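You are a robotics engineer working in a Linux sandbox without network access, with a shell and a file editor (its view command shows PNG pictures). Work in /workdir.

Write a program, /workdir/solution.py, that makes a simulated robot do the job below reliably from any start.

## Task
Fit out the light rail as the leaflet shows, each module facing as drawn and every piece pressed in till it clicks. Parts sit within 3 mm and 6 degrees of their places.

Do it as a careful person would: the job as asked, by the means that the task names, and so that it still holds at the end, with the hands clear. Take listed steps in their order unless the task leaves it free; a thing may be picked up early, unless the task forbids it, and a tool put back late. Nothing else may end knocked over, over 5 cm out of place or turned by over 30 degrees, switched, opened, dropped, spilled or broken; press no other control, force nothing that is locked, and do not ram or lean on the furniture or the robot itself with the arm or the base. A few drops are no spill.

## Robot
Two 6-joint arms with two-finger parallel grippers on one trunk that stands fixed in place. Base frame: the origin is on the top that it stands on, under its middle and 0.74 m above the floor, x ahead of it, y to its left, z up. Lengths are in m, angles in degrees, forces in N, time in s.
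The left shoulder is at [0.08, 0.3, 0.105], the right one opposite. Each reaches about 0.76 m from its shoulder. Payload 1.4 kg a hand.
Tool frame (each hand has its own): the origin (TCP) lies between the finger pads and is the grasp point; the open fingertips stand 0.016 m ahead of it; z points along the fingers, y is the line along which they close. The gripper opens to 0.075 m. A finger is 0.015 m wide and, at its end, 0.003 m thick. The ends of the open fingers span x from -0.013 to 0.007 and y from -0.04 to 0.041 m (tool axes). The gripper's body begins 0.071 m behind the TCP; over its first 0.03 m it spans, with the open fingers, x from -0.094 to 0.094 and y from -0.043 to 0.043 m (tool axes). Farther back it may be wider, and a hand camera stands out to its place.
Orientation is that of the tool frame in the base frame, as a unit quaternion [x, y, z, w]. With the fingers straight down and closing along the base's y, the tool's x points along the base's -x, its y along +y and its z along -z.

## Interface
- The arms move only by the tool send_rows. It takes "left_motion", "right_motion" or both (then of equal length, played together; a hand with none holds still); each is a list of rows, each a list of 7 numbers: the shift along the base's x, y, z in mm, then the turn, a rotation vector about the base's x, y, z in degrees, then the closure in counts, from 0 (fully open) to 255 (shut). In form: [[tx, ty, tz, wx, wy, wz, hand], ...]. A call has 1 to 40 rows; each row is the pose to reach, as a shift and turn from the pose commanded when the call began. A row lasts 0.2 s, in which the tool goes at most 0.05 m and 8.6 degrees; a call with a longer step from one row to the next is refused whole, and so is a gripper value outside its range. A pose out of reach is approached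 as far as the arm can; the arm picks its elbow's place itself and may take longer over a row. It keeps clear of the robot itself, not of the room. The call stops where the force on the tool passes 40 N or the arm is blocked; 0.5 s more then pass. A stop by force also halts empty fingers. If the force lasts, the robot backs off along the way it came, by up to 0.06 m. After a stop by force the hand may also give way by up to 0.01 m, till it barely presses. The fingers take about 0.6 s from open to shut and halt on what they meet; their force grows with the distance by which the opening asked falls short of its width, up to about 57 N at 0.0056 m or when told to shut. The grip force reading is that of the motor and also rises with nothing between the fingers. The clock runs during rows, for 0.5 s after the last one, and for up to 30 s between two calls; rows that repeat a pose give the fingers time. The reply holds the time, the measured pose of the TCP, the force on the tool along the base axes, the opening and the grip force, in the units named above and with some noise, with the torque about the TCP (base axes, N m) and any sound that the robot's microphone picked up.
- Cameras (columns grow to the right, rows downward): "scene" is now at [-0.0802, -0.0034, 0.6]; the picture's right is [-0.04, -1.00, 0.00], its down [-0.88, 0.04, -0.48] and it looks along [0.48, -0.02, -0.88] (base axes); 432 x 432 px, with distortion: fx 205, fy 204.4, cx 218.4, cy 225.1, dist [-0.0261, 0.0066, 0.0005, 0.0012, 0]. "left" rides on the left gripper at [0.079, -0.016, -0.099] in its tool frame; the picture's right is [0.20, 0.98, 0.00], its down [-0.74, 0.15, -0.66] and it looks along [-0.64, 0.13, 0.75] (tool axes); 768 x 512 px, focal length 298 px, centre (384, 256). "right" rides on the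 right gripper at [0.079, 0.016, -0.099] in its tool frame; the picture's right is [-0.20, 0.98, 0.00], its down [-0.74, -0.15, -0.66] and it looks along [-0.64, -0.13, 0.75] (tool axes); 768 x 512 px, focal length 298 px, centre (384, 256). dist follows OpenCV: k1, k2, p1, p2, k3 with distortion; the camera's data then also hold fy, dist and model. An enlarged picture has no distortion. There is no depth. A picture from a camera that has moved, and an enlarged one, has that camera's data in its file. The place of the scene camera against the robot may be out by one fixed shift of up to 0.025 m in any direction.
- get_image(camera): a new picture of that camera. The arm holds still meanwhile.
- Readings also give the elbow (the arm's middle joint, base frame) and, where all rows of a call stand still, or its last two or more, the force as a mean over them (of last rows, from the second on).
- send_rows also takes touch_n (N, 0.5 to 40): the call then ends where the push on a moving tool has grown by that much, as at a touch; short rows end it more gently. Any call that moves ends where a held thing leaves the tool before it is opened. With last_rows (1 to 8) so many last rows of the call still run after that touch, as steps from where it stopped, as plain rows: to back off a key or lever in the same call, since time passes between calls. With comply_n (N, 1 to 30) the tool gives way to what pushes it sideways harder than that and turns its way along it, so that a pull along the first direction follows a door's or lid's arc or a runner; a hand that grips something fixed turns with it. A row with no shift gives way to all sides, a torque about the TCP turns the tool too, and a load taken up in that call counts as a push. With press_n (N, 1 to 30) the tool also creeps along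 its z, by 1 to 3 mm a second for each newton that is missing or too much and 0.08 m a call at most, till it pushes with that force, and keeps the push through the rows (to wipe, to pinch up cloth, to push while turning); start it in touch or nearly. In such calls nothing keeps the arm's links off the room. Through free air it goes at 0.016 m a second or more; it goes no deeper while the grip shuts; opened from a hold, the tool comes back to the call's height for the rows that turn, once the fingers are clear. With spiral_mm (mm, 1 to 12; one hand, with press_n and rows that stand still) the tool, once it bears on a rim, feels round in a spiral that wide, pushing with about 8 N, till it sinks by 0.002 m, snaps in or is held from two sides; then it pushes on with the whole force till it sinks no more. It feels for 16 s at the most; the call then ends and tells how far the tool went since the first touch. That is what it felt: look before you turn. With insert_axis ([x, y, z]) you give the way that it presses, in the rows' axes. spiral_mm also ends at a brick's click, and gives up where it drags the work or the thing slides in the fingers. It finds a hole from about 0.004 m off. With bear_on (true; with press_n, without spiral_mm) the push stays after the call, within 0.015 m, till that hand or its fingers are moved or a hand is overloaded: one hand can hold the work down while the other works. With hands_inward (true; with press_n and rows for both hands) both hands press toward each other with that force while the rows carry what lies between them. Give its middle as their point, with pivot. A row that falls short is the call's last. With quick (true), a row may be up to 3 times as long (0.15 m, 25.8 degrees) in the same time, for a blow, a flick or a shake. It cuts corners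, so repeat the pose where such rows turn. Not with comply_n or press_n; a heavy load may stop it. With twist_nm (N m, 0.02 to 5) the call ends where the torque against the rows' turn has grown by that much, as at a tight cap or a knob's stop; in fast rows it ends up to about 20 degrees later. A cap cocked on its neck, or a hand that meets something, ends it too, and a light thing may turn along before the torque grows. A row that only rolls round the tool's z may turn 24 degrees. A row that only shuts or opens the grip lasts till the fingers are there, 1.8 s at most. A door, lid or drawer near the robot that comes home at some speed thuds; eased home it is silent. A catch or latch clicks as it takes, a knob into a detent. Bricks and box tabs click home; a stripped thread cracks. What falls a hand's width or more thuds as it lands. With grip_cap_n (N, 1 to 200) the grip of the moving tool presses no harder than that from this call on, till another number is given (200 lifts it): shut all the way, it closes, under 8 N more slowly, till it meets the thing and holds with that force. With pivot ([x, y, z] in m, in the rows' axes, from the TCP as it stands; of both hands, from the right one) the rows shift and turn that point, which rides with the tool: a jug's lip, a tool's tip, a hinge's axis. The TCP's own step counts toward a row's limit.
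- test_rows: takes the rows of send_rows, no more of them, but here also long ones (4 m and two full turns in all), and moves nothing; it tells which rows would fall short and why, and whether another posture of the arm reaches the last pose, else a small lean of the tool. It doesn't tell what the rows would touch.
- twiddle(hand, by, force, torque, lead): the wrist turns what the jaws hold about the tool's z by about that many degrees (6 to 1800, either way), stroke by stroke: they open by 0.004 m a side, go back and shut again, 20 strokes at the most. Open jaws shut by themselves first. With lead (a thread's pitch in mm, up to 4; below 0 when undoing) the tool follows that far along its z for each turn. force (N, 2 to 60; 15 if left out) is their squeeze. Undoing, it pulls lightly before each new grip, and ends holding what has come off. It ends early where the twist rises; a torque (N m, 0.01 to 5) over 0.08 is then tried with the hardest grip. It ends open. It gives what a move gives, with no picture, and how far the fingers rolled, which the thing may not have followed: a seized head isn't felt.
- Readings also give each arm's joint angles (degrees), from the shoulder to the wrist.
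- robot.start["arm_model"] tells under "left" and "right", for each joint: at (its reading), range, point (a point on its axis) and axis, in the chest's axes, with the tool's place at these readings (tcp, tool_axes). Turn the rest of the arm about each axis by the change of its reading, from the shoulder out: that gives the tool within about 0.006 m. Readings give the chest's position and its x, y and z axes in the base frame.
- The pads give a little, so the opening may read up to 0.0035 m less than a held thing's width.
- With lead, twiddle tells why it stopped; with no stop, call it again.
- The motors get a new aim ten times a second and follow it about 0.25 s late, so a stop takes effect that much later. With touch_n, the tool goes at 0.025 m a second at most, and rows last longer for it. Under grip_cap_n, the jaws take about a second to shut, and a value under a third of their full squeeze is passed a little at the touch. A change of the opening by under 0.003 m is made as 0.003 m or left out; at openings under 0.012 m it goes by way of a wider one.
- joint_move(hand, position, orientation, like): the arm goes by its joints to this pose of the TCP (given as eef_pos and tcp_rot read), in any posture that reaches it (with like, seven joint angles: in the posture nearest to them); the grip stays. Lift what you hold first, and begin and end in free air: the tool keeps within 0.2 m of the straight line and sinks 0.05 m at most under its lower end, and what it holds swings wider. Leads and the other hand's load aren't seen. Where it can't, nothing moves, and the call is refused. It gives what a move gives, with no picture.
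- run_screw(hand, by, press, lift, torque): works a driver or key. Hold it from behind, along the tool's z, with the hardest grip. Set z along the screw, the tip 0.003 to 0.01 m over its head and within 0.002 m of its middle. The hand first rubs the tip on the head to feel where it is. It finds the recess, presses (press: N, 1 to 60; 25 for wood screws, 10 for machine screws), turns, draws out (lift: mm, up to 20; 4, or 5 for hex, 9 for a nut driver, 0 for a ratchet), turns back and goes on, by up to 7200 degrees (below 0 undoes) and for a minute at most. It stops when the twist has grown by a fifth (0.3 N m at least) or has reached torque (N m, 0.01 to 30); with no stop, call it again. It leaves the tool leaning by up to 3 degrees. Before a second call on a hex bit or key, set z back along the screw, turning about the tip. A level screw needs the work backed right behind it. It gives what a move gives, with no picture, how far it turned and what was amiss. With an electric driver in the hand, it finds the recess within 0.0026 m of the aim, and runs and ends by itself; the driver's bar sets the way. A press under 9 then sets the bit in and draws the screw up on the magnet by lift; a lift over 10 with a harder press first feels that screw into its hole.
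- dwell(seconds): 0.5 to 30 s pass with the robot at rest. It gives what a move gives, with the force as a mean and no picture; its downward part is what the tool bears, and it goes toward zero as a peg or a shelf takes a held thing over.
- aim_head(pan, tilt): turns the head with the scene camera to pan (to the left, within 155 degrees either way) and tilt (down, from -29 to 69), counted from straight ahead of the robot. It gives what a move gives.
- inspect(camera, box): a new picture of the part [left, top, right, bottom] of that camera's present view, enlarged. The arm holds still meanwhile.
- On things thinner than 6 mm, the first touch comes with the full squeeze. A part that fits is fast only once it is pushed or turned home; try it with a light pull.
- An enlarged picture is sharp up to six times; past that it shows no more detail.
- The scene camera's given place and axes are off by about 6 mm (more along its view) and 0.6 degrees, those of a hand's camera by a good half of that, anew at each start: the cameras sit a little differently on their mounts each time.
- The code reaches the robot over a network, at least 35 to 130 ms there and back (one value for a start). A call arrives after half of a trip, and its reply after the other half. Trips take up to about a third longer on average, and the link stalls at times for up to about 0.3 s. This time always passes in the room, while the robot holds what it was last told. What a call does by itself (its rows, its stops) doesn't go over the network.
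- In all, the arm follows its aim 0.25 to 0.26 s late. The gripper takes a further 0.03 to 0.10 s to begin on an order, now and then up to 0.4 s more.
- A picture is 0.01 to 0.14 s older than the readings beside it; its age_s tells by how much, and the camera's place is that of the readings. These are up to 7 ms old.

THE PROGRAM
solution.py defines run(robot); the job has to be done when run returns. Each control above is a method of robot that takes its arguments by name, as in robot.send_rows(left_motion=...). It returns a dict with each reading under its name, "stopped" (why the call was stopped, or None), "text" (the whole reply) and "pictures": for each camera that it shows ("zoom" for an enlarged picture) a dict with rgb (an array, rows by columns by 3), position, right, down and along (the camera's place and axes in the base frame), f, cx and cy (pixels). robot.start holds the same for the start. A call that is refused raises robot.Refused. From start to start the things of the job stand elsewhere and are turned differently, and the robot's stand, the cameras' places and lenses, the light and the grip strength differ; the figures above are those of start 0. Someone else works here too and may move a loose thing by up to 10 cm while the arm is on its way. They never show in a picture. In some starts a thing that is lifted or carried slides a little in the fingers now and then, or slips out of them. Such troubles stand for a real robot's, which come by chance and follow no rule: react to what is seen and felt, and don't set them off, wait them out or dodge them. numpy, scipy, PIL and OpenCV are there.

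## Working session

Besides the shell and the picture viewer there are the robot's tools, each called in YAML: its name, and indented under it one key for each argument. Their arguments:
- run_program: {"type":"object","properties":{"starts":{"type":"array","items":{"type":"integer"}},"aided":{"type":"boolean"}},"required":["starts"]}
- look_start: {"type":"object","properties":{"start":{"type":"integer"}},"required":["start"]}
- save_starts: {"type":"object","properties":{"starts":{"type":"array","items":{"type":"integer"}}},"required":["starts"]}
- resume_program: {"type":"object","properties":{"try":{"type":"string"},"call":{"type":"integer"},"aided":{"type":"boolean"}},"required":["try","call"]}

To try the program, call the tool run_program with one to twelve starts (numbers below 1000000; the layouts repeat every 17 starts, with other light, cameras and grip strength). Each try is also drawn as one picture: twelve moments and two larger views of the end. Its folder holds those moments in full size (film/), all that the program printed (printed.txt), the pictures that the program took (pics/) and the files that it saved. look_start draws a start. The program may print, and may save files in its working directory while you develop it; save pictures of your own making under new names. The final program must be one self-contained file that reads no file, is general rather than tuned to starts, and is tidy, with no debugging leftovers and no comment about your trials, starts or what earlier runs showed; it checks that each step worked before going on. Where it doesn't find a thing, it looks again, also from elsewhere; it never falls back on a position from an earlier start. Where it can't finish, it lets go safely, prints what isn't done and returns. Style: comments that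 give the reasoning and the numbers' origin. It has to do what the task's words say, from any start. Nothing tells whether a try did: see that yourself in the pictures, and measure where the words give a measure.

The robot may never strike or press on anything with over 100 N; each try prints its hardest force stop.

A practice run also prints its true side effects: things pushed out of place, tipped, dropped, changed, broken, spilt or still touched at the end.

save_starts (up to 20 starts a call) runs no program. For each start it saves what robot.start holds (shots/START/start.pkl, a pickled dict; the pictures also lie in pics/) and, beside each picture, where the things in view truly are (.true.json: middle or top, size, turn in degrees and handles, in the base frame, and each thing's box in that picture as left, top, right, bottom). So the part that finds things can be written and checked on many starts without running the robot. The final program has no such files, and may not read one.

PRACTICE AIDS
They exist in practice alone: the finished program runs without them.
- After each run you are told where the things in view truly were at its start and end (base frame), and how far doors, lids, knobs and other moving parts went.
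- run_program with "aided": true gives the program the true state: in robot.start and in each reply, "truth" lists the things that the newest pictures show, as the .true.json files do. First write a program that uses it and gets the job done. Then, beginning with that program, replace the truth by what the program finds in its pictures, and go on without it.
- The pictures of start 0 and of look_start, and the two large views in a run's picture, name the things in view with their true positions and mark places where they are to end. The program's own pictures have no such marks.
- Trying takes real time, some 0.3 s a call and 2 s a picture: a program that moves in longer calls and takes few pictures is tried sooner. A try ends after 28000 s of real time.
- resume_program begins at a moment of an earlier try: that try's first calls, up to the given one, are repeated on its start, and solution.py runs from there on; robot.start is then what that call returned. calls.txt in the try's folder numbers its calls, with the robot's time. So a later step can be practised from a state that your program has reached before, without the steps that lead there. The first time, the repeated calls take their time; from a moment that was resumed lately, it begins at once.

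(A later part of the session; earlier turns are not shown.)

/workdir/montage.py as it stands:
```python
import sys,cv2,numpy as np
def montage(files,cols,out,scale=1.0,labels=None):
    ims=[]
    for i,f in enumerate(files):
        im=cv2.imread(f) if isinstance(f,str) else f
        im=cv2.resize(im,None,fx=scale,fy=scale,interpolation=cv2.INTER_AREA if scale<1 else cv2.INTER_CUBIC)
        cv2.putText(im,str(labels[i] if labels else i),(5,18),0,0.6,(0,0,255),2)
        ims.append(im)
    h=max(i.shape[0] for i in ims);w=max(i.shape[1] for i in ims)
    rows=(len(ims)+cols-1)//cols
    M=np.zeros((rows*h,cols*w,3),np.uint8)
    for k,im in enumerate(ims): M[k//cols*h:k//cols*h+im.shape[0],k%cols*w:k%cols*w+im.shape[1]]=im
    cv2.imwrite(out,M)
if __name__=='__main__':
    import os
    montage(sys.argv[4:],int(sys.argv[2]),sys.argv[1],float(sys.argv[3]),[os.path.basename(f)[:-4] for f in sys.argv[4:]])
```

```bash
cd /workdir && cat src/l_job.py; cat exp_common.py exp.py
```

```text
# ------------------------------------------------------------------ the job

ATTEMPTS = 30                 # carries and setbacks for one part; a cap needs up to four carries


class Job:
    def __init__(self, world):
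        self.world = world
        self.pushes_left = 2      # of the leaflet: its middle then ends within 4 cm and 18 degrees

    def fit(self, part):
        """Works on a part till it is in the rail, and tells whether it is."""
        for _ in range(ATTEMPTS):
            try:
                self.advance(part)
            except Setback as setback:
                print(f"{part.name}: {setback}")
                self.recover()
            if part.in_rail is not None:
                return True
        return False

    def advance(self, part):
        """One carry: of the part, of one that is in its way, or of what is still in a hand."""
        world = self.world
        held = next(filter(None, map(world.held, world.arms)), None)
        if not held:
            # Any part that has gone astray may lie in the way, so each gets one search at once.
            for lost in world.missing():
                if lost is part or not lost.sought:
                    world.refind(lost)
            move = self.choose(part) if part.top_known or world.find_top(part) else self.aside(part)
            trace(1, "PLAN", move.part.name, move.arm.side, move.seats, round(move.cost, 1), "tilt", tilt(move.part.spot.T @ move.grasp), tilt(move.goal @ move.grasp), "elbow", inverse(move.arm.foot, np.array([move.part.spot.T, move.goal]) @ move.grasp)[:, 2].round())
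            self.attempt(self.take, move, move.part.spot.T)
            held = move.part
        move = (held is part and part.top_known and Planner(world, held).plan()) or self.aside(held)
        trace(1, "HELD", move.seats, round(move.cost, 1), move.goal[:3, 3] * 1000, tilt(move.goal @ move.grasp))
        self.attempt(self.insert if move.seats else self.put_down, move, move.goal)

    @staticmethod
    def attempt(step, move, where):
        """A step that fails stays on the part's list, so that the next plan is another one."""
        move.part.failures.append((move.arm.side, where @ move.grasp))
        step(move)
        move.part.failures.pop()

    def choose(self, part):
        """The next move for a part; or for a loose one, if there is no way without moving that."""
        world = self.world
        move = Planner(world, part).plan()
        if move:
            return move
        seat = (world.rail.spot.T @ part.seat())[:3, 3]
        loose = [other for other in world.parts if other.spot and other is not part]
        loose.sort(key=lambda other: min(norm(other.spot.T[:3, 3] - at) for at in (seat, part.spot.T[:3, 3])))
        for others in ([*loose[:1]], loose[1:2], loose[:2], loose[:3]):
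            if others and Planner(world, part, *others).plan():
                return self.aside(others[0])
        if self.pushes_left and Planner(world, part, world.leaflet, *loose[:3]).plan():
            self.push_leaflet()
            return self.choose(part)
        world.lose(part)        # it may have been seen wrongly
        raise Setback("no grasp leads to its seat")

    def push_leaflet(self):
        """With shut fingers, low on the board, pushes back the end that is nearest to an arm. Such a
        stand turns about a point 0.1 m beyond its middle, here by 9 degrees for 45 mm at the fingers."""
        world, leaflet, before = self.world, self.world.leaflet, self.world.leaflet.spot.T
        arm, end = min(itertools.product(world.arms, (-1, 1)),
                       key=lambda pair: norm(apply(before, pair[1] * BOARD_HALF * X) - pair[0].foot[:3, 3]))
        after = before @ shift(-0.1 * end) @ pose(turn(2, 9 * end)) @ shift(0.1 * end)
        turns = np.array([turn(0, lean) @ turn(2, roll) @ DOWN for lean in (0, 15, 30) for roll in range(0, 360, 30)])
        touching = pose(turns, BOARD_FOOT + 0.13 * leaflet.up + 0.18 * end * X) @ shift(z=-TIP)
        starts = before @ shift(y=-0.035) @ touching
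        q, last = inverse(arm.foot, starts), inverse(arm.foot, after @ touching)
        k = np.flatnonzero(np.minimum(arm.slack(q), arm.slack(last)) > 5)
        spare = Room(world, arm).clearance(q[k], 0) if len(k) else np.zeros(1)
        trace(1, "push", arm.side, k, spare * 1000)
        if spare.max() < 0.005:
            raise Setback("the leaflet is in the way and can't be reached")
        k = k[np.argmax(spare)]
        arm.grip(0)
        world.go(arm, q[k])
        self.pushes_left -= 1
        leaflet.spot = Spot(world.estimate, after, 10, 3)
        arm.glide(after @ touching[k], mm=4, learn=False)
        arm.withdraw(starts[k])
        world.sight(world.look(arm), leaflet, frame=Leaflet.board)
        world.park(arm)
        world.sight(world.masked(world.head.look_at(after[:3, 3], 0.25)), leaflet, frame=Leaflet.board)
        trace(1, "pushed", gap(before, after), gap(before, leaflet.spot.T))

    def aside(self, part):
        """A move to a free spot of the bench, from which the part can be taken well."""
        planner = Planner(self.world, part)
        move = planner.by_way_of_bench(planner.take_costs(), np.zeros((2, len(planner.grasps.poses))))
        if not move:
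            raise Setback(f"the {part.name} can't be moved aside")
        return move

    def take(self, move):
        world, arm, part = self.world, move.arm, move.part
        arm.grip(move.opening)
        world.go(arm, arm.solve(hover(part.spot.T @ move.grasp)))
        world.estimate.loosen(part.spot.index, spread(1, 1)[part.spot.free])
        picture = world.look(arm)
        world.confirm(picture, part)
        world.confirm_way(picture, part)
        world.confirm_around(picture, part.spot.T[:3, 3], part)
        target = part.spot.T @ move.grasp
        if arm.slack(inverse(arm.foot, target)) < 0:
            raise Setback("seen from close by, that grasp is out of reach")
        arm.glide(target + (hover(target) - target) / 2)
        world.confirm(world.look(arm), part)
        arm.glide(part.spot.T @ move.grasp)
        for tolerance in (0.0013, 0.0015, 0.002, 0.0025, 0.003, None):
            world.sight(world.look(arm), part)
            miss = (arm.tool - part.spot.T @ move.grasp)[:3, 3]
            trace(1, "take", miss * 1000)
            if tolerance is None:
                raise Setback("the fingers don't get round it")
            if norm(miss * [0.6, 0.6, 1]) < tolerance:
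                break
            arm.poise(part.spot.T @ move.grasp)
        arm.grip(0)
        trace(1, "grip", arm.opening, arm.reading("grasp_force"))
        # The pads give, so the opening reads a little less than the width.
        if not -0.004 < arm.opening - move.width < 0.002:
            arm.grip(move.opening)
            raise Setback("the fingers didn't close on it")
        part.spot = Hold(arm, inv(arm.tool) @ part.spot.T)
        arm.withdraw(hover(arm.tool))
        self.check_hold(arm, part)

    def check_hold(self, arm, part):
        """Sees how the part sits in the fingers, and gives the picture."""
        picture = self.world.look(arm)
        before = part.spot.in_tool()  #DEV
        if not self.world.sight(picture, part):
            raise Setback("it isn't seen in the fingers")
        trace(1 if norm(gap(before, part.spot.in_tool())[:3]) > 0.001 else 2, "hold", gap(before, part.spot.in_tool()))
        return picture

    def put_down(self, move):
        world, arm, part = self.world, move.arm, move.part
        world.go(arm, arm.solve(hover(move.goal @ move.grasp)))
        picture = world.look(arm)
        world.sight(picture, part)
        world.confirm_around(picture, move.goal[:3, 3])
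        goal = move.goal @ inv(part.spot.in_tool())
        arm.glide(shift(z=0.006) @ goal)
        # The bench's height is known to some 3 mm; so much too low presses with 3 N at the most.
        arm.glide(shift(z=-0.003) @ goal, mm=3, learn=False)
        left = arm.tool[2, 3] - goal[2, 3]
        if left > 0.002:
            arm.glide(shift(z=-0.003 - min(left, 0.006)) @ goal, mm=3, learn=False)
        trace(1, "put", left * 1000, gap(pose(t=goal[:3, 3]), pose(t=arm.tool[:3, 3])))
        arm.relax()
        T = part.laid_flat(part.spot.T)
        arm.grip(move.opening)
        part.spot = Spot(world.estimate, T, 4, 4)
        arm.withdraw(hover(arm.tool))
        world.confirm(world.look(arm), part)

    def insert(self, move):
        world, arm, part = self.world, move.arm, move.part
        seat = inv(world.rail.spot.T) @ move.goal

        def above(height):
            return shift(z=height) @ world.rail.spot.T @ seat @ inv(part.spot.in_tool())

        def miss():
            """Looks how far the part is from its seat. Close to it, little of the rail may show."""
            world.sight(self.check_hold(arm, part), world.rail, frame=part.seat())
            off = gap(world.rail.spot.T @ seat, part.spot.T)
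            trace(1, "miss", off)
            return off

        world.go(arm, arm.solve(above(HOVER)))
        picture = self.check_hold(arm, part)
        if not world.sight(picture, world.rail, frame=part.seat()):
            raise Setback("the rail isn't seen")
        world.confirm_around(picture, move.goal[:3, 3])
        for _ in range(3):
            arm.glide(above(0.036))
            if norm(miss()[:2]) < 0.002:
                break
        arm.glide(above(0.013))
        # The slot takes a part that is up to 1.4 mm off.
        for tolerance in np.linspace(0.0007, 0.0013, 7):
            arm.poise(above(0.0115))
            off = miss()
            if max(abs(off[0]) + part.half[1] * abs(off[5]), abs(off[1]) + part.half[0] * abs(off[5])) < tolerance:
                break
        middle, world.link.clicked = part.spot.in_tool()[:3, 3], False
        arm.sink(above(0.0035))
        arm.push(middle, 4)
        off = miss()
        if not world.link.clicked and (off[2] > 0.0078 or abs(off[0]) > 0.002):       # the walls are 9 mm high
            raise Setback("it didn't enter its slot")
        # The force grows slowly, to 36 N, so that the part snaps in with no more than it needs.
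        with contextlib.suppress(Setback):
            for _ in range(8):
                if not world.link.clicked:
                    arm.push(middle, 4)
                    trace(1, "press", world.link.clicked, arm.reading("ft_force"), gap(world.rail.spot.T @ seat, part.spot.T))
        arm.relax()
        if not world.link.clicked and miss()[2] > 0.0015:
            raise Setback("it didn't snap in")
        arm.grip(move.width + SEAT_SPARE)
        part.spot, part.in_rail = None, seat
        arm.withdraw(hover(arm.tool, True))

    def recover(self):
        """Brings each hand clear of the things, and notes what it has lost."""
        for arm in self.world.arms:
            part = self.world.held(arm)
            if part and arm.opening < 2 * part.half.min() - 0.005:
                self.world.lose(part)
            if arm.tool[2, 3] < 0.065:
                with contextlib.suppress(Setback):
                    arm.relax()
                    arm.withdraw(hover(arm.tool, True))
import pickle, time, atexit
np.set_printoptions(precision=2,suppress=True,linewidth=200)
def fmt(x): return '[%s | %s]'%(' '.join('%.2f'%v for v in x[:3]*1000),' '.join('%.2f'%v for v in np.degrees(x[3:])))
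LEVEL=1;CALLS=[0]
def trace(level,*a):
    if level>LEVEL: return
    print(*[fmt(x) if isinstance(x,np.ndarray) and x.shape==(6,) and abs(x).max()<0.8 else x for x in a])
class Recorder:
    """dev only: records all replies for offline replay"""
    def __init__(s,robot):
        s.robot=robot;s.start=robot.start;s.Refused=robot.Refused;s.n=0
        s.f=None if type(robot).__name__=='Fake' else open('replay.pkl','wb');s.put('start',{},robot.start)
    def put(s,name,args,reply):
        if not s.f: return
        r=dict(reply)
        if isinstance(r.get('pictures'),dict):
            r['pictures']={k:{**v,'rgb':cv2.imencode('.png',v['rgb'],[cv2.IMWRITE_PNG_COMPRESSION,1])[1]} for k,v in r['pictures'].items()}
        pickle.dump((name,args,r),s.f);s.f.flush()
    def __getattr__(s,name):
        def f(**a):
            try: r=getattr(s.robot,name)(**a)
            except s.Refused as e:
                s.put(name,a,{'refused':str(e)});raise
            s.n+=1;CALLS[0]=s.n;s.put(name,a,r);return r
        return f
import sys,types,os
def tilt(T): return round(np.degrees(np.arccos(-T[2,2].clip(-1,1)))*-np.sign(T[2,0]))
def checkpoint(w,tag):
    m=sys.modules.setdefault('sol',types.ModuleType('sol'))
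    for k,v in list(globals().items()):
        if isinstance(v,type) and v.__module__ in (World.__module__,'sol'): v.__module__='sol';setattr(m,k,v)
    if w is None: return
    r=w.link.robot;w.link.robot=None
    if type(r.robot).__name__!='Fake': pickle.dump(w,open('ck_%d.pkl'%r.n,'wb'))
    w.link.robot=r;print('== %s call %d clock %.0f real %.0f'%(tag,r.n,w.link.readings['clock'],time.time()-T0))
def overlay(w,picture,k=1):
    im=cv2.resize(np.ascontiguousarray(picture.rgb[...,::-1].clip(0,255).astype(np.uint8)),None,fx=k,fy=k,interpolation=cv2.INTER_CUBIC)
    for t in (*w.parts,w.rail,w.leaflet):
        if t.spot:
            e=visible_edges(t,t.spot.T,picture,w.boxes(t,*w.rail.fitted() if t is w.rail else ()))
            if len(e['at']):
                for u in picture.pixels(apply(t.spot.T,e['at'])): cv2.circle(im,tuple(((u+.5)*k-.5).round().astype(int).tolist()),1,(0,255,0) if t is w.rail else (255,0,255),-1)
    return im
_sight=World.sight
def _s(self,picture,thing,**o):
    r=_sight(self,picture,thing,**o)
    if not r and thing is not self.leaflet:
        print('  unseen',thing.name,CALLS[0])
        if type(self.link.robot.robot).__name__!='Fake': cv2.imwrite('fail_%d_%s.jpg'%(CALLS[0],thing.name.split()[0]),overlay(self,picture,2))
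    return r
World.sight=_s
def run(robot):
    global T0,OUT
    OUT=sys.stdout
    if type(robot).__name__!='Fake': sys.stdout=open('log.txt','w',buffering=1)
    T0=time.time();checkpoint(None,'')
    cfg=open('/workdir/resume.txt').read().split() if os.path.exists('/workdir/resume.txt') else []
    if cfg:
        w=pickle.load(open(cfg[0],'rb'));w.link.robot=Recorder(robot);w.link.robot.n=int(cfg[0].split('_')[-1][:-4])
    else:
        w=World(Recorder(robot))
        w.survey();checkpoint(w,'survey')
    go_on(w)
def go_on(w):
    job=Job(w)
    for part in w.parts:
        if part.in_rail is None:
            ok=job.fit(part);checkpoint(w,part.name+' '+str(ok))
            if not ok: break
    w.park(*w.arms)
    summary(w)
def summary(w):
    import collections
    sys.stdout=OUT
    print('DONE' if all(p.in_rail is not None for p in w.parts) else 'NOT DONE',dict(collections.Counter(SETBACKS)),'real',round(time.time()-T0))
SETBACKS=[]
_i=Setback.__init__
def _init(s,m): _i(s,m);SETBACKS.append(m[:45]);print('  @call',CALLS[0])
Setback.__init__=_init
```

```bash
cd /workdir && sed -n 170,196p src/b_things.py; cat rp.py ed.py fv.py pv.py cmd.py; ls runs/032 runs/032/*| head -60
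```

```text
                      weight=weight)
            if 0 < slot < 7:
                for y, s in ((-0.009, -1), (-0.004, 1), (0.004, -1), (0.009, 1)):
                    e.add(line((a + 0.007, y, COPPER_TOP), (b - 0.007, y, COPPER_TOP), 6), X, Y * s,
                          "copper", 0.002)
        for s in (-1, 1):
            e.add(line((-0.21, s * WALL_OUT, WALL_TOP), (0.21, s * WALL_OUT, WALL_TOP), 60), X,
                  Y * s, "white", 0.0012, outline=True)
            for y in (-0.0218, 0.0218):
                e.add([(s * RAIL_END, y, WALL_TOP)], Y, X * s, "white", 0.003, outline=True)
        for screw in SCREWS:
            e.arc(screw, 0.0034, 0, 162, 1, "white", 0.0017, n=10)
        for p in self.fitted():
            e.include(p.edges(apply(inv(p.in_rail), eye)), p.in_rail, 0.5)
        return e

    def screens(self, T):
        half = np.array([RAIL_END, (WALL_OUT - WALL_IN) / 2, WALL_TOP / 2])
        walls = [(T @ shift(0, s * (WALL_IN + half[1]), half[2]), half) for s in (-1, 1)]
        return walls + [(T @ p.in_rail, p.half - 0.0008) for p in self.fitted()]

    def boxes(self, T):
        body = (T @ shift(z=WALL_TOP / 2), np.array([RAIL_END, WALL_OUT, WALL_TOP / 2]))
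        feet = [(T @ shift(x, 0, 0.003), np.array([0.01, 0.043, 0.003])) for x in (-0.124, 0.124)]
        return [body] + feet


# replay: python rp.py RUNDIR CKPT|- out call1,call2.. [crop x0 y0 x1 y1] ; draws all known things on those pictures
exec(open('/workdir/dev.py').read())
src=open('/workdir/exp.py').read();exec(src)
LEVEL=int(os.environ.get('L',0))
d,ck,out,calls=sys.argv[1:5];calls=list(map(int,calls.split(',')));crop=list(map(int,sys.argv[5:9]))
OUT=sys.stdout;T0=time.time();checkpoint(None,'')
fake=Fake(d,max(calls)+1);ims={}
old=World.sight
def s(self,picture,thing,**o):
    r=old(self,picture,thing,**o)
    if fake.k in calls:
        im=bgr(picture);k=3 if crop else 1
        im=cv2.resize(im,None,fx=k,fy=k,interpolation=cv2.INTER_CUBIC)
        for t in (*self.parts,self.rail,self.leaflet):
            if t.spot:
                e=visible_edges(t,t.spot.T,picture,self.boxes(t,*self.rail.fitted() if t is self.rail else ()))
                if len(e['at']):
                    for u in picture.pixels(apply(t.spot.T,e['at'])): cv2.circle(im,tuple(((u+.5)*k-.5).round().astype(int).tolist()),1,(0,255,0) if t is self.rail else (255,0,255),-1)
        if crop: im=im[crop[1]*k:crop[3]*k,crop[0]*k:crop[2]*k]
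        ims[fake.k]=im
    return r
World.sight=s
try:
    if ck!='-':
        w=pickle.load(open(f'{d}/ck_{ck}.pkl' if '/' not in ck else ck,'rb'));w.link.robot=Recorder(fake);w.link.robot.n=int(ck.split("_")[-1].split(".")[0]);fake.k=(int(ck)-int(os.environ.get('O',0))) if '/' not in ck else 0
        go_on(w)
    else: run(fake)
except Diverged as e: print('diverged',e)
fs=[]
for i,im in ims.items(): cv2.imwrite(f'/tmp/{i}.png',im);fs.append(f'/tmp/{i}.png')
if fs: os.system('python /workdir/montage.py /workdir/v/%s.png %d %s '%(out,min(len(fs),int(os.environ.get('C',2))),os.environ.get('S',0.8))+' '.join(fs))
def sub(f,a,b,n=1):
    f=f if '/' in f or f.endswith('.py') else [x for x in __import__('glob').glob('/workdir/src/%s_*.py'%f)][0]
    s=open(f).read()
    assert s.count(a)>=1,(f,a)
    if n==1: assert s.count(a)==1,(f,a,s.count(a))
    open(f,'w').write(s.replace(a,b))
def between(f,a,b,new):
    f=[x for x in __import__('glob').glob('/workdir/src/%s_*.py'%f)][0]
    s=open(f).read()
    assert s.count(a)==1,(f,a,s.count(a))
    i=s.index(a);j=s.index(b,i+1) if b else len(s)
    open(f,'w').write(s[:i]+new+s[j:])
# python fv.py out cols scale x0,y0,x1,y1 files... (crop in original pixels of 2x fail pictures)
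import sys,cv2,os
out,cols,scale,c=sys.argv[1:5];fs=[]
for f in sys.argv[5:]:
    im=cv2.imread(f)
    if c!='-': x0,y0,x1,y1=[2*int(v) for v in c.split(',')];im=im[y0:y1,x0:x1]
    im=(255*(im/255.)**0.75).astype('uint8');n='/tmp/'+f.split('start')[-1].replace('/fail','').replace('.jpg','')[:14]+'.png';cv2.imwrite(n,im);fs.append(n)
os.system('python /workdir/montage.py /workdir/v/%s.png %s %s '%(out,cols,scale)+' '.join(fs))
# python pv.py out RUN scale cols calls... : shows recorded pictures
exec(open('/workdir/dev.py').read())
L=load_replay(glob.glob('/workdir/runs/'+sys.argv[2])[0]);fs=[]
for k in map(int,sys.argv[5:]):
    n,a,r=L[k];r=decoded(r)
    if n in('get_image','inspect'):
        f='/tmp/%d.png'%k;cv2.imwrite(f,r['pictures']['zoom' if n=='inspect' else a['camera']]['rgb'][...,::-1]);fs.append(f)
    else: print(k,n)
os.system('python /workdir/montage.py /workdir/v/%s.png %s %s '%(sys.argv[1],sys.argv[4],sys.argv[3])+' '.join(fs))
# python cmd.py RUN side a b : true commands against readings
exec(open('/workdir/dev.py').read())
np.set_printoptions(precision=2,suppress=True,linewidth=200)
L=load_replay(glob.glob('/workdir/runs/'+sys.argv[1])[0]);side=sys.argv[2];a,b=map(int,sys.argv[3:5])
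rp=lambda r:pose(Rotation.from_quat(r[side+'_tcp_rot']).as_matrix(),r[side+'_eef_pos'])
C=rp(L[0][2])
for k,(n,ar,r) in enumerate(L[:b+1]):
    if n=='send_rows' and side+'_motion' in ar and 'text' in r:
        rows=np.array(ar[side+'_motion']);P=pose(Rotation.from_rotvec(rows[:,3:6],degrees=True).as_matrix()@C[:3,:3],C[:3,3]+rows[:,:3]/1000);C=P[-1]
        if k>=a:
            qc=inverse(FEET[side],P,0);q=inverse(FEET[side],rp(r),0)
            print(k,len(rows),'q',q.round(1),'read-cmd',q-qc[-1],'last step',(qc[-1]-qc[max(len(qc)-3,0)])[1:4],'dxyz',((rp(r)-C)[:3,3]*1000).round(1),'F',r[side+'_ft_force'],[l[:60] for l in r['text'].split('\n') if 'short' in l or 'reach' in l or 'stop' in l])ls: cannot access 'runs/032': No such file or directory
ls: cannot access 'runs/032/*': No such file or directory
```

```bash
cd /workdir && ls runs | tail -30; ls runs/032*; df -h /workdir | tail -1; du -sh runs; cat dev.py | head -80
```

```text
025_start39
026_start34
026_start36
026_start37
026_start39
027_start36
028_start40
028_start41
028_start42
028_start43
028_start44
028_start45
029_start46
029_start47
029_start48
029_start49
029_start50
029_start51
030_start52
030_start53
030_start54
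030_start55
030_start56
030_start60
031_start52
032_start52
032_start54
032_start55
032_start61
033_start54
runs/032_start52:
calls.txt
ck_210.pkl
ck_84.pkl
fail_34_yellow.jpg
film
film.png
log.txt
pics
printed.txt
replay.pkl
solution.py

runs/032_start54:
calls.txt
ck_127.pkl
ck_239.pkl
ck_283.pkl
ck_316.pkl
ck_348.pkl
ck_405.pkl
ck_480.pkl
ck_64.pkl
ck_99.pkl
fail_132_red.jpg
film
film.png
log.txt
pics
printed.txt
replay.pkl
solution.py

runs/032_start55:
calls.txt
ck_121.pkl
ck_171.pkl
ck_221.pkl
ck_250.pkl
ck_302.pkl
ck_353.pkl
ck_424.pkl
ck_61.pkl
ck_89.pkl
film
film.png
log.txt
pics
printed.txt
replay.pkl
solution.py

runs/032_start61:
calls.txt
ck_144.pkl
ck_192.pkl
ck_222.pkl
ck_271.pkl
ck_309.pkl
ck_349.pkl
ck_416.pkl
ck_489.pkl
ck_89.pkl
fail_353_first.jpg
fail_374_first.jpg
fail_455_second.jpg
fail_64_feed.jpg
film
film.png
log.txt
pics
printed.txt
replay.pkl
solution.py
/dev/vda        252G  8.7G   73G  11% /
6.9G	runs
# offline helpers
import glob,pickle,sys,time,json,os
from montage import montage
for _f in sorted(glob.glob(os.environ.get('SRC','/workdir/src')+'/[a-z]_*.py')): exec(compile(open(_f).read(),_f,'exec'))
np.set_printoptions(precision=4,suppress=True,linewidth=170)
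def bgr(p): return np.ascontiguousarray(p.rgb[...,::-1].clip(0,255).astype(np.uint8))
def draw(im,p,thing,T,blockers=[],col=(0,255,0),r=1):
    e=visible_edges(thing,T,p,blockers)
    for u in p.pixels(apply(T,e['at'])): cv2.circle(im,tuple(u.round().astype(int).tolist()),r,col,-1)
    return im
exec(open('/workdir/exp_common.py').read())
def _fmt(x): return '[%s | %s]'%(' '.join('%.2f'%v for v in x[:3]*1000),' '.join('%.2f'%v for v in np.degrees(x[3:])))

def load_replay(d):
    out=[]
    with open(d+'/replay.pkl','rb') as f:
        while True:
            try: out.append(pickle.load(f))
            except Exception: break
    return out
def decoded(r):
    r=dict(r)
    if isinstance(r.get('pictures'),dict): r['pictures']={k:{**v,'rgb':cv2.imdecode(v['rgb'],1)} for k,v in r['pictures'].items()}
    return r
class Diverged(BaseException): pass
class Fake:
    fake=1
    class Refused(Exception): pass
    def __init__(s,d,stop=None): s.log=load_replay(d);s.start=decoded(s.log[0][2]);s.k=0;s.stop=stop
    def __getattr__(s,name):
        def f(**a):
            s.k+=1
            if s.k>=len(s.log) or s.log[s.k][0]!=name or s.k==s.stop: raise Diverged('call %d %s'%(s.k,name))
            if 'refused' in s.log[s.k][2]: raise s.Refused(s.log[s.k][2]['refused'])
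            return decoded(s.log[s.k][2])
        return f

import re
def truth(k):
    """start truth of layout k (dict name -> list of things)"""
    return pickle.load(open('/workdir/truths.pkl','rb'))[k%17]

def survey_data(k,hands=True):
    """replays the recorded survey of layout k: world, head tiles, hand pictures"""
    d=glob.glob(f'/workdir/runs/0[12][90]_start{k+17}')[0]
    w=World(Fake(d));H=[]
    for a in w.arms: a.send(a.steps([[a.q[0],-8,68,85,0,0],[50*SIDE[a.side],-8,68,85,0,0]]))
    P=[w.masked(p) for p in w.head.sweep()]
    def views():
        for a in w.arms:
            s=SIDE[a.side]
            for sw,ro in ((90,90),(45,90),(0,90),(-45,90),(-45,0),(0,0),(45,0),(45,-90),(0,-90),(50,0)):
                a.send(a.steps([[sw*s,-8,68,85,0,ro*s]]))
                if sw!=50: yield a,w.masked(a.look(),a)
    return w,P,views()

def true_world(k,seed=0):
    """a world filled from the truth of layout k"""
    w,P,V=survey_data(k);R,L,bench,_=pickle.load(open('/workdir/lay.pkl','rb'))[k]
    tr=truth(k);tl=[t for t in tr if 'leaf' in t['name']]
    w.leaflet.spot=Spot(w.estimate,flat(*tl[0]['centre'][:2],tl[0]['yaw']) if tl else L)
    w.rail.spot=Spot(w.estimate,R@pose(turn(2,0 if k in (0,1,7) else 180)))
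    w.bench=(smoothed(ramp(bench,0.3,0.7),0.1)>0.4).astype(np.float32)
    caps=[t for t in tr if 'cap' in t['name']]
    for part in w.parts:
        t=caps.pop() if part.is_cap else [t for t in tr if t['name'].split()[0]==part.name.split()[0]][0]
        part.spot=Spot(w.estimate,part.resting(ON_END[0],*t['centre'][:2],t['yaw']) if part.is_cap else part.resting(UPRIGHT,*t['centre'][:2],t['yaw']))
    return w
```

```bash
cd /workdir && head -70 runs/032_start52/log.txt | cut -c1-190; python cmd.py 032_start52 left 84 135 | cut -c1-210
```

```text
sight rail True 0.74 370 moved [-1.00 1.62 -0.42 | -0.74 0.06 -0.17] sig [4.00 3.00 4.00 | 1.00 0.70 0.70]
sight leaflet True 0.8 74 moved [-6.56 -2.70 0.39 | -0.81 0.16 0.36] sig [4.45 4.80 2.83 | 0.39 0.40 0.42]
sight yellow module False 1.0 136 moved [-0.58 -0.22 -2.78 | 0.20 -2.46 0.40] sig [3.00 3.00 3.00 | 3.00 3.00 3.00]
sight yellow module False 1.0 136 moved [-0.58 -0.22 -2.78 | 0.20 -2.46 0.40] sig [3.00 3.00 3.00 | 3.00 3.00 3.00]
  unseen yellow module 34
fingers 1.0 [1.12 2.31 4.63 | -0.03 0.28 0.16]
calibrate left leaflet [ 50.  -8.  68.  80.   0. 105.] [False]
fingers 0.96 [1.28 -2.14 -2.93 | 0.56 -0.08 -0.20]
sight rail True 0.72 290 moved [2.23 3.17 -1.14 | 0.65 0.05 0.39] sig [5.70 7.66 7.18 | 1.09 1.26 0.95]
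sight rail False 0.72 290 moved [2.24 3.21 -1.16 | 0.65 0.05 0.39] sig [10.53 13.00 12.74 | 1.68 2.37 1.71]
arrow {0: np.float32(0.8121345)}
== survey call 84 clock 150 real 79
push left [ 0  1  2  7  8  9 10 11 12 13 14 19 20 21 22 23 24 25 31 32 33 34 35] [ 21.22 -10.93 -19.57  10.66 -11.94 -14.4   17.01  21.22  23.56  19.3    6.47  22.1   21.34  21.51  21.34  22
pushed [1.23 15.64 0.00 | 0.00 0.00 -9.00] [4.03 19.65 0.00 | 0.00 0.00 -8.27]
PLAN feed module left False 6.6 tilt 45 45 elbow [ 30. 148.]
  @call 97
feed module: seen from close by, that grasp is out of reach
PLAN feed module left False 10.3 tilt 50 42 elbow [ 26. 143.]
take [3.04 0.63 2.71]
take [-1.4   0.18 -8.47]
sight feed module False 0.7 46 moved [0.84 7.07 2.02 | -0.43 -0.26 0.41] sig [1.97 1.42 1.51 | 0.43 0.41 0.66]
sight feed module True 0.74 48 moved [0.60 7.22 2.15 | -0.97 0.08 -0.58] sig [8.71 8.60 1.51 | 0.43 0.41 11.33]
sight feed module False 0.74 49 moved [0.77 7.07 2.16 | -1.06 -0.01 0.09] sig [15.11 11.66 15.14 | 1.75 1.59 11.44]
take [ 5.23  4.84 -7.44]
take [ 1.71  5.16 -6.33]
sight feed module False 0.99 71 moved [0.12 -11.88 -3.14 | 0.72 -0.11 2.14] sig [2.06 1.54 1.57 | 0.45 0.42 1.32]
take [-9.12 -7.93  0.43]
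take [ 1.52 -3.8   3.43]
  @call 113
feed module: the fingers don't get round it
  @call 115
feed module: no grasp leads to its seat
PLAN feed module left False 15.0 tilt 50 -32 elbow [ 30. 120.]
  @call 121
feed module: the feed module lies the other way round
PLAN feed module left False 14.4 tilt 50 42 elbow [ 22. 142.]
take [1.53 0.83 7.27]
sight feed module True 0.67 47 moved [-0.04 -0.55 0.75 | 0.77 -0.20 0.68] sig [2.13 1.44 1.71 | 0.42 0.44 0.58]
sight feed module False 0.67 47 moved [0.09 -0.65 0.76 | 0.72 -0.28 1.27] sig [8.75 8.61 1.71 | 0.42 0.44 11.33]
sight feed module False 0.63 44 moved [0.12 -0.56 0.74 | 0.90 -0.35 1.47] sig [15.14 11.69 15.16 | 1.75 1.60 11.43]
take [-2.8  -0.05 -3.74]
take [0.65 1.19 3.76]
sight feed module False 0.44 30 moved [0.41 3.21 1.45 | -1.41 -0.09 0.22] sig [1.87 1.30 1.40 | 0.40 0.41 0.58]
sight feed module False 0.58 40 moved [0.31 -0.60 -0.16 | 0.62 -0.29 1.31] sig [8.69 8.58 1.40 | 0.40 0.41 11.33]
sight feed module True 0.61 42 moved [0.31 -0.45 -0.20 | 1.06 -0.43 1.33] sig [15.10 11.67 15.12 | 1.74 1.59 11.43]
take [-1.55  0.07 -2.79]
sight feed module True 0.67 46 moved [0.71 -2.48 -0.58 | -0.75 0.46 -0.84] sig [2.14 1.60 1.69 | 0.65 0.54 2.29]
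sight feed module False 0.66 45 moved [0.80 -2.67 -0.67 | -0.55 0.70 -1.86] sig [8.75 8.63 1.69 | 0.65 0.54 11.54]
sight feed module False 0.68 46 moved [0.68 -2.70 -0.74 | -0.38 0.95 -3.46] sig [15.04 11.78 15.20 | 1.79 1.66 11.65]
take [-3.99 -0.6  -9.11]
take [-1.04  2.49 -7.38]
  @call 137
feed module: the fingers don't get round it
PLAN feed module left False 15.6 tilt 50 42 elbow [ 24. 142.]
take [ 3.05 -0.93 10.25]
take [-0.15 -1.9   1.17]
sight feed module False 0.1 7 moved [-2.13 -2.70 0.26 | -0.06 0.19 -0.11] sig [2.20 1.51 1.79 | 0.43 0.43 0.59]
sight feed module True 0.63 44 moved [-1.94 -8.77 5.16 | -0.30 -0.22 3.28] sig [8.76 8.62 1.79 | 0.43 0.43 11.33]
sight feed module True 0.76 48 moved [-0.94 3.50 8.28 | -1.14 0.22 1.66] sig [15.14 11.72 15.17 | 1.74 1.60 11.44]
take [ 3.48  5.01 -6.87]
sight feed module False 0.04 3 moved [1.83 -1.06 -0.51 | 0.05 -0.38 0.46] sig [2.14 1.84 1.69 | 0.69 0.49 1.79]
sight feed module True 0.78 52 moved [-0.13 7.20 -5.10 | 0.54 0.75 -6.20] sig [8.75 8.68 1.69 | 0.69 0.49 11.45]
take [ 2.48  6.05 -7.55]
take [-5.03 -6.77 -7.89]
sight feed module False 0.9 65 moved [0.04 -6.67 -2.22 | -1.20 0.34 2.20] sig [2.12 1.73 1.64 | 0.54 0.43 0.91]
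take [-4.86 -5.85  7.26]
  @call 155
feed module: the fingers don't get round it
  @call 157
feed module: no grasp leads to its seat
85 2 q [50.7 -8.7 69.1 79.8 -0.7 -1.3] read-cmd [-0.66 -0.36  0.7  -0.22  0.69  0.39] last step [0. 0. 0.] dxyz [ 0.5 -1.8 -1.6] F [-0.2, -1.5, -1.5] []
88 15 q [ -2.7  20.8 104.2  80.9  14.9  57.4] read-cmd [-0.03 -0.54 -0.49  0.06 -0.34 -0.12] last step [1.77 1.97 0.3 ] dxyz [ 2.8 -1.2  2.9] F [0.0, 0.2, 0.7] []
89 23 q [  2.5   4.5 123.9  72.4  20.2  43.4] read-cmd [-0.55  0.52 -0.68  0.44 -0.8   0.5 ] last step [-0.81  0.87 -0.36] dxyz [ 2.2 -4.   0.5] F [2.8, -2.6, 1.2] []
90 8 q [ -2.7  21.1 104.3  80.7  15.2  57.6] read-cmd [ 0.09 -0.43  0.55 -0.34  0.44 -0.03] last step [ 2.66 -3.53  1.54] dxyz [-1.1  1.7 -0.2] F [-2.1, 1.7, -0.7] []
92 15 q [51.  -9.1 69.4 80.6 -0.6 -1.4] read-cmd [-0.11  0.15  0.71 -0.33  0.36  0.31] last step [-1.5  -1.6   0.07] dxyz [ 0.6  1.2 -3.7] F [2.2, 0.2, 2.2] []
95 2 q [51.2 -9.2 69.4 80.6 -0.9 -1.7] read-cmd [ 0.03 -0.04  0.69 -0.31  0.09 -0.  ] last step [0. 0. 0.] dxyz [ 0.   0.7 -2.8] F [0.1, 0.3, 1.1] []
96 20 q [ 9.7 61.4 30.8 48.9 21.6 23.2] read-cmd [ 0.17  0.1  -1.25  0.89 -0.41 -0.05] last step [ 2.86 -1.63 -1.41] dxyz [0.2 0.7 4.8] F [-6.7, -0.9, -0.6] []
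98 3 q [ 7.4 61.3 34.3 40.8 24.9 22.4] read-cmd [ 0.14 -1.09  0.58 -0.13 -0.07  0.41] last step [ 0.73  1.62 -4.16] dxyz [-0.5  1.1  8. ] F [-5.4, -0.4, -1.0] []
100 5 q [ 7.8 65.5 31.4 39.6 25.  21.9] read-cmd [-0.32 -1.17  1.36  0.28 -0.21  0.27] last step [ 1.72 -1.54 -0.19] dxyz [-2.5 -4.7  2.9] F [-4.3, -1.3, 0.0] []
102 5 q [ 8.8 73.  21.6 41.  24.4 21.4] read-cmd [-0.28  0.49 -2.26  1.63  0.16  0.13] last step [ 2.33 -2.87  0.38] dxyz [ 0.7 -2.7  6. ] F [-5.3, -0.2, 0.1] []
104 5 q [ 8.7 70.9 27.5 38.2 24.8 21.8] read-cmd [-0.28  0.89  0.07 -0.04 -0.26 -0.38] last step [-0.64  0.5  -0.39] dxyz [ -0.5  -3.8 -10.3] F [-0.1, -0.3, -0.7] []
106 5 q [ 8.8 71.3 26.  39.4 24.5 21.8] read-cmd [-0.26  1.37 -0.87  0.71 -0.34 -0.23] last step [-0.64  0.49 -0.39] dxyz [ -0.8  -3.9 -11.1] F [-1.1, -0.8, -0.7] []
108 5 q [ 8.6 64.9 38.7 32.2 24.4 21.2] read-cmd [-0.07 -0.03  0.26 -0.39 -0.42 -0.4 ] last step [ 0.62  0.58 -0.43] dxyz [ 0.9 -1.5 -0.8] F [0.1, 0.7, 0.2] []
110 5 q [ 8.4 62.8 42.1 30.6 23.5 20.6] read-cmd [-0.16  0.14 -0.26 -0.03 -0.36 -0.28] last step [ 0.6   0.62 -0.45] dxyz [ 1.4 -2.4  0.1] F [2.6, 0.5, -0.4] []
112 5 q [ 8.4 72.4 22.3 41.4 24.6 22. ] read-cmd [-0.38  0.26  1.19 -0.69 -0.6  -0.34] last step [-0.6   0.42 -0.35] dxyz [ 0.4 -5.8 -9.6] F [0.0, 0.4, -1.1] []
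114 2 q [ 8.4 72.1 22.3 41.6 24.9 22. ] read-cmd [-0.1  -0.36  1.48 -0.73  0.03  0.03] last step [ 0.18 -0.11  0.12] dxyz [-0.8 -1.1 -4.2] F [1.1, -0.4, -0.6] []
115 6 q [ 8.3 70.2 15.3 50.5 24.9 21.9] read-cmd [-0.09  1.92 -1.19  0.28 -0.21 -0.03] last step [-0.84 -0.92  1.75] dxyz [  1.2  -1.4 -13.8] F [0.2, 0.9, 0.1] []
116 21 q [48.9 -8.1 67.1 81.4 -0.4 -1.5] read-cmd [-0.23  0.5  -0.47 -0.34  0.33  0.29] last step [-2.88  2.07  1.16] dxyz [2.6 2.4 0.8] F [1.2, 0.7, 2.1] []
120 20 q [ 8.  59.2 36.8 40.  24.1 21. ] read-cmd [ 0.21 -0.89  0.72  0.39 -0.45 -0.11] last step [ 2.8  -1.35 -1.8 ] dxyz [-3.   0.7  3.4] F [-4.9, 0.1, 0.2] []
122 3 q [ 7.4 61.8 31.7 42.  25.3 22.2] read-cmd [ 0.21 -1.58  1.95 -1.38 -0.36 -0.43] last step [ 2.35 -3.14  1.46] dxyz [0.  1.6 6.9] F [-0.4, -0.7, 0.4] []
124 6 q [ 7.8 66.3 27.5 41.3 25.1 21.9] read-cmd [-0.32 -0.39 -1.15  1.05  0.32  0.36] last step [ 1.22 -0.63 -0.39] dxyz [ 0.5 -2.9  9.7] F [-0.5, -0.3, 0.7] []
126 6 q [ 8.6 70.4 26.  38.8 25.2 21.4] read-cmd [-0.42 -1.21  1.13 -0.48  0.7   0.28] last step [ 1.45 -0.96 -0.25] dxyz [ 0.6 -3.   7.4] F [-4.9, -1.2, 0.4] []
128 5 q [ 8.7 70.  28.5 38.1 25.1 21.8] read-cmd [-0.29  0.39  0.51  0.05 -0.24 -0.19] last step [-0.65  0.52 -0.4 ] dxyz [-1.2 -4.1 -8. ] F [3.1, 0.7, 1.0] []
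130 5 q [ 8.7 70.  27.3 38.1 25.1 21.8] read-cmd [-0.27 -0.18  0.92 -0.52 -0.11 -0.15] last step [-0.65  0.52 -0.4 ] dxyz [ 0.1 -3.3 -3.1] F [-1.7, -0.6, 0.0] []
132 5 q [ 8.7 70.  28.4 37.7 24.9 21.6] read-cmd [-0.19  0.53  0.15  0.19 -0.25 -0.06] last step [-0.67  0.56 -0.42] dxyz [-1.  -3.  -7.4] F [2.6, 0.0, -1.1] []
134 5 q [ 8.6 71.7 26.1 39.6 25.6 22.3] read-cmd [-0.1  -2.35  4.96 -2.75 -0.49 -0.39] last step [ 0.55  0.71 -0.5 ] dxyz [-0.6 -2.4 -1.1] F [0.2, -0.3, 0.5] []
```

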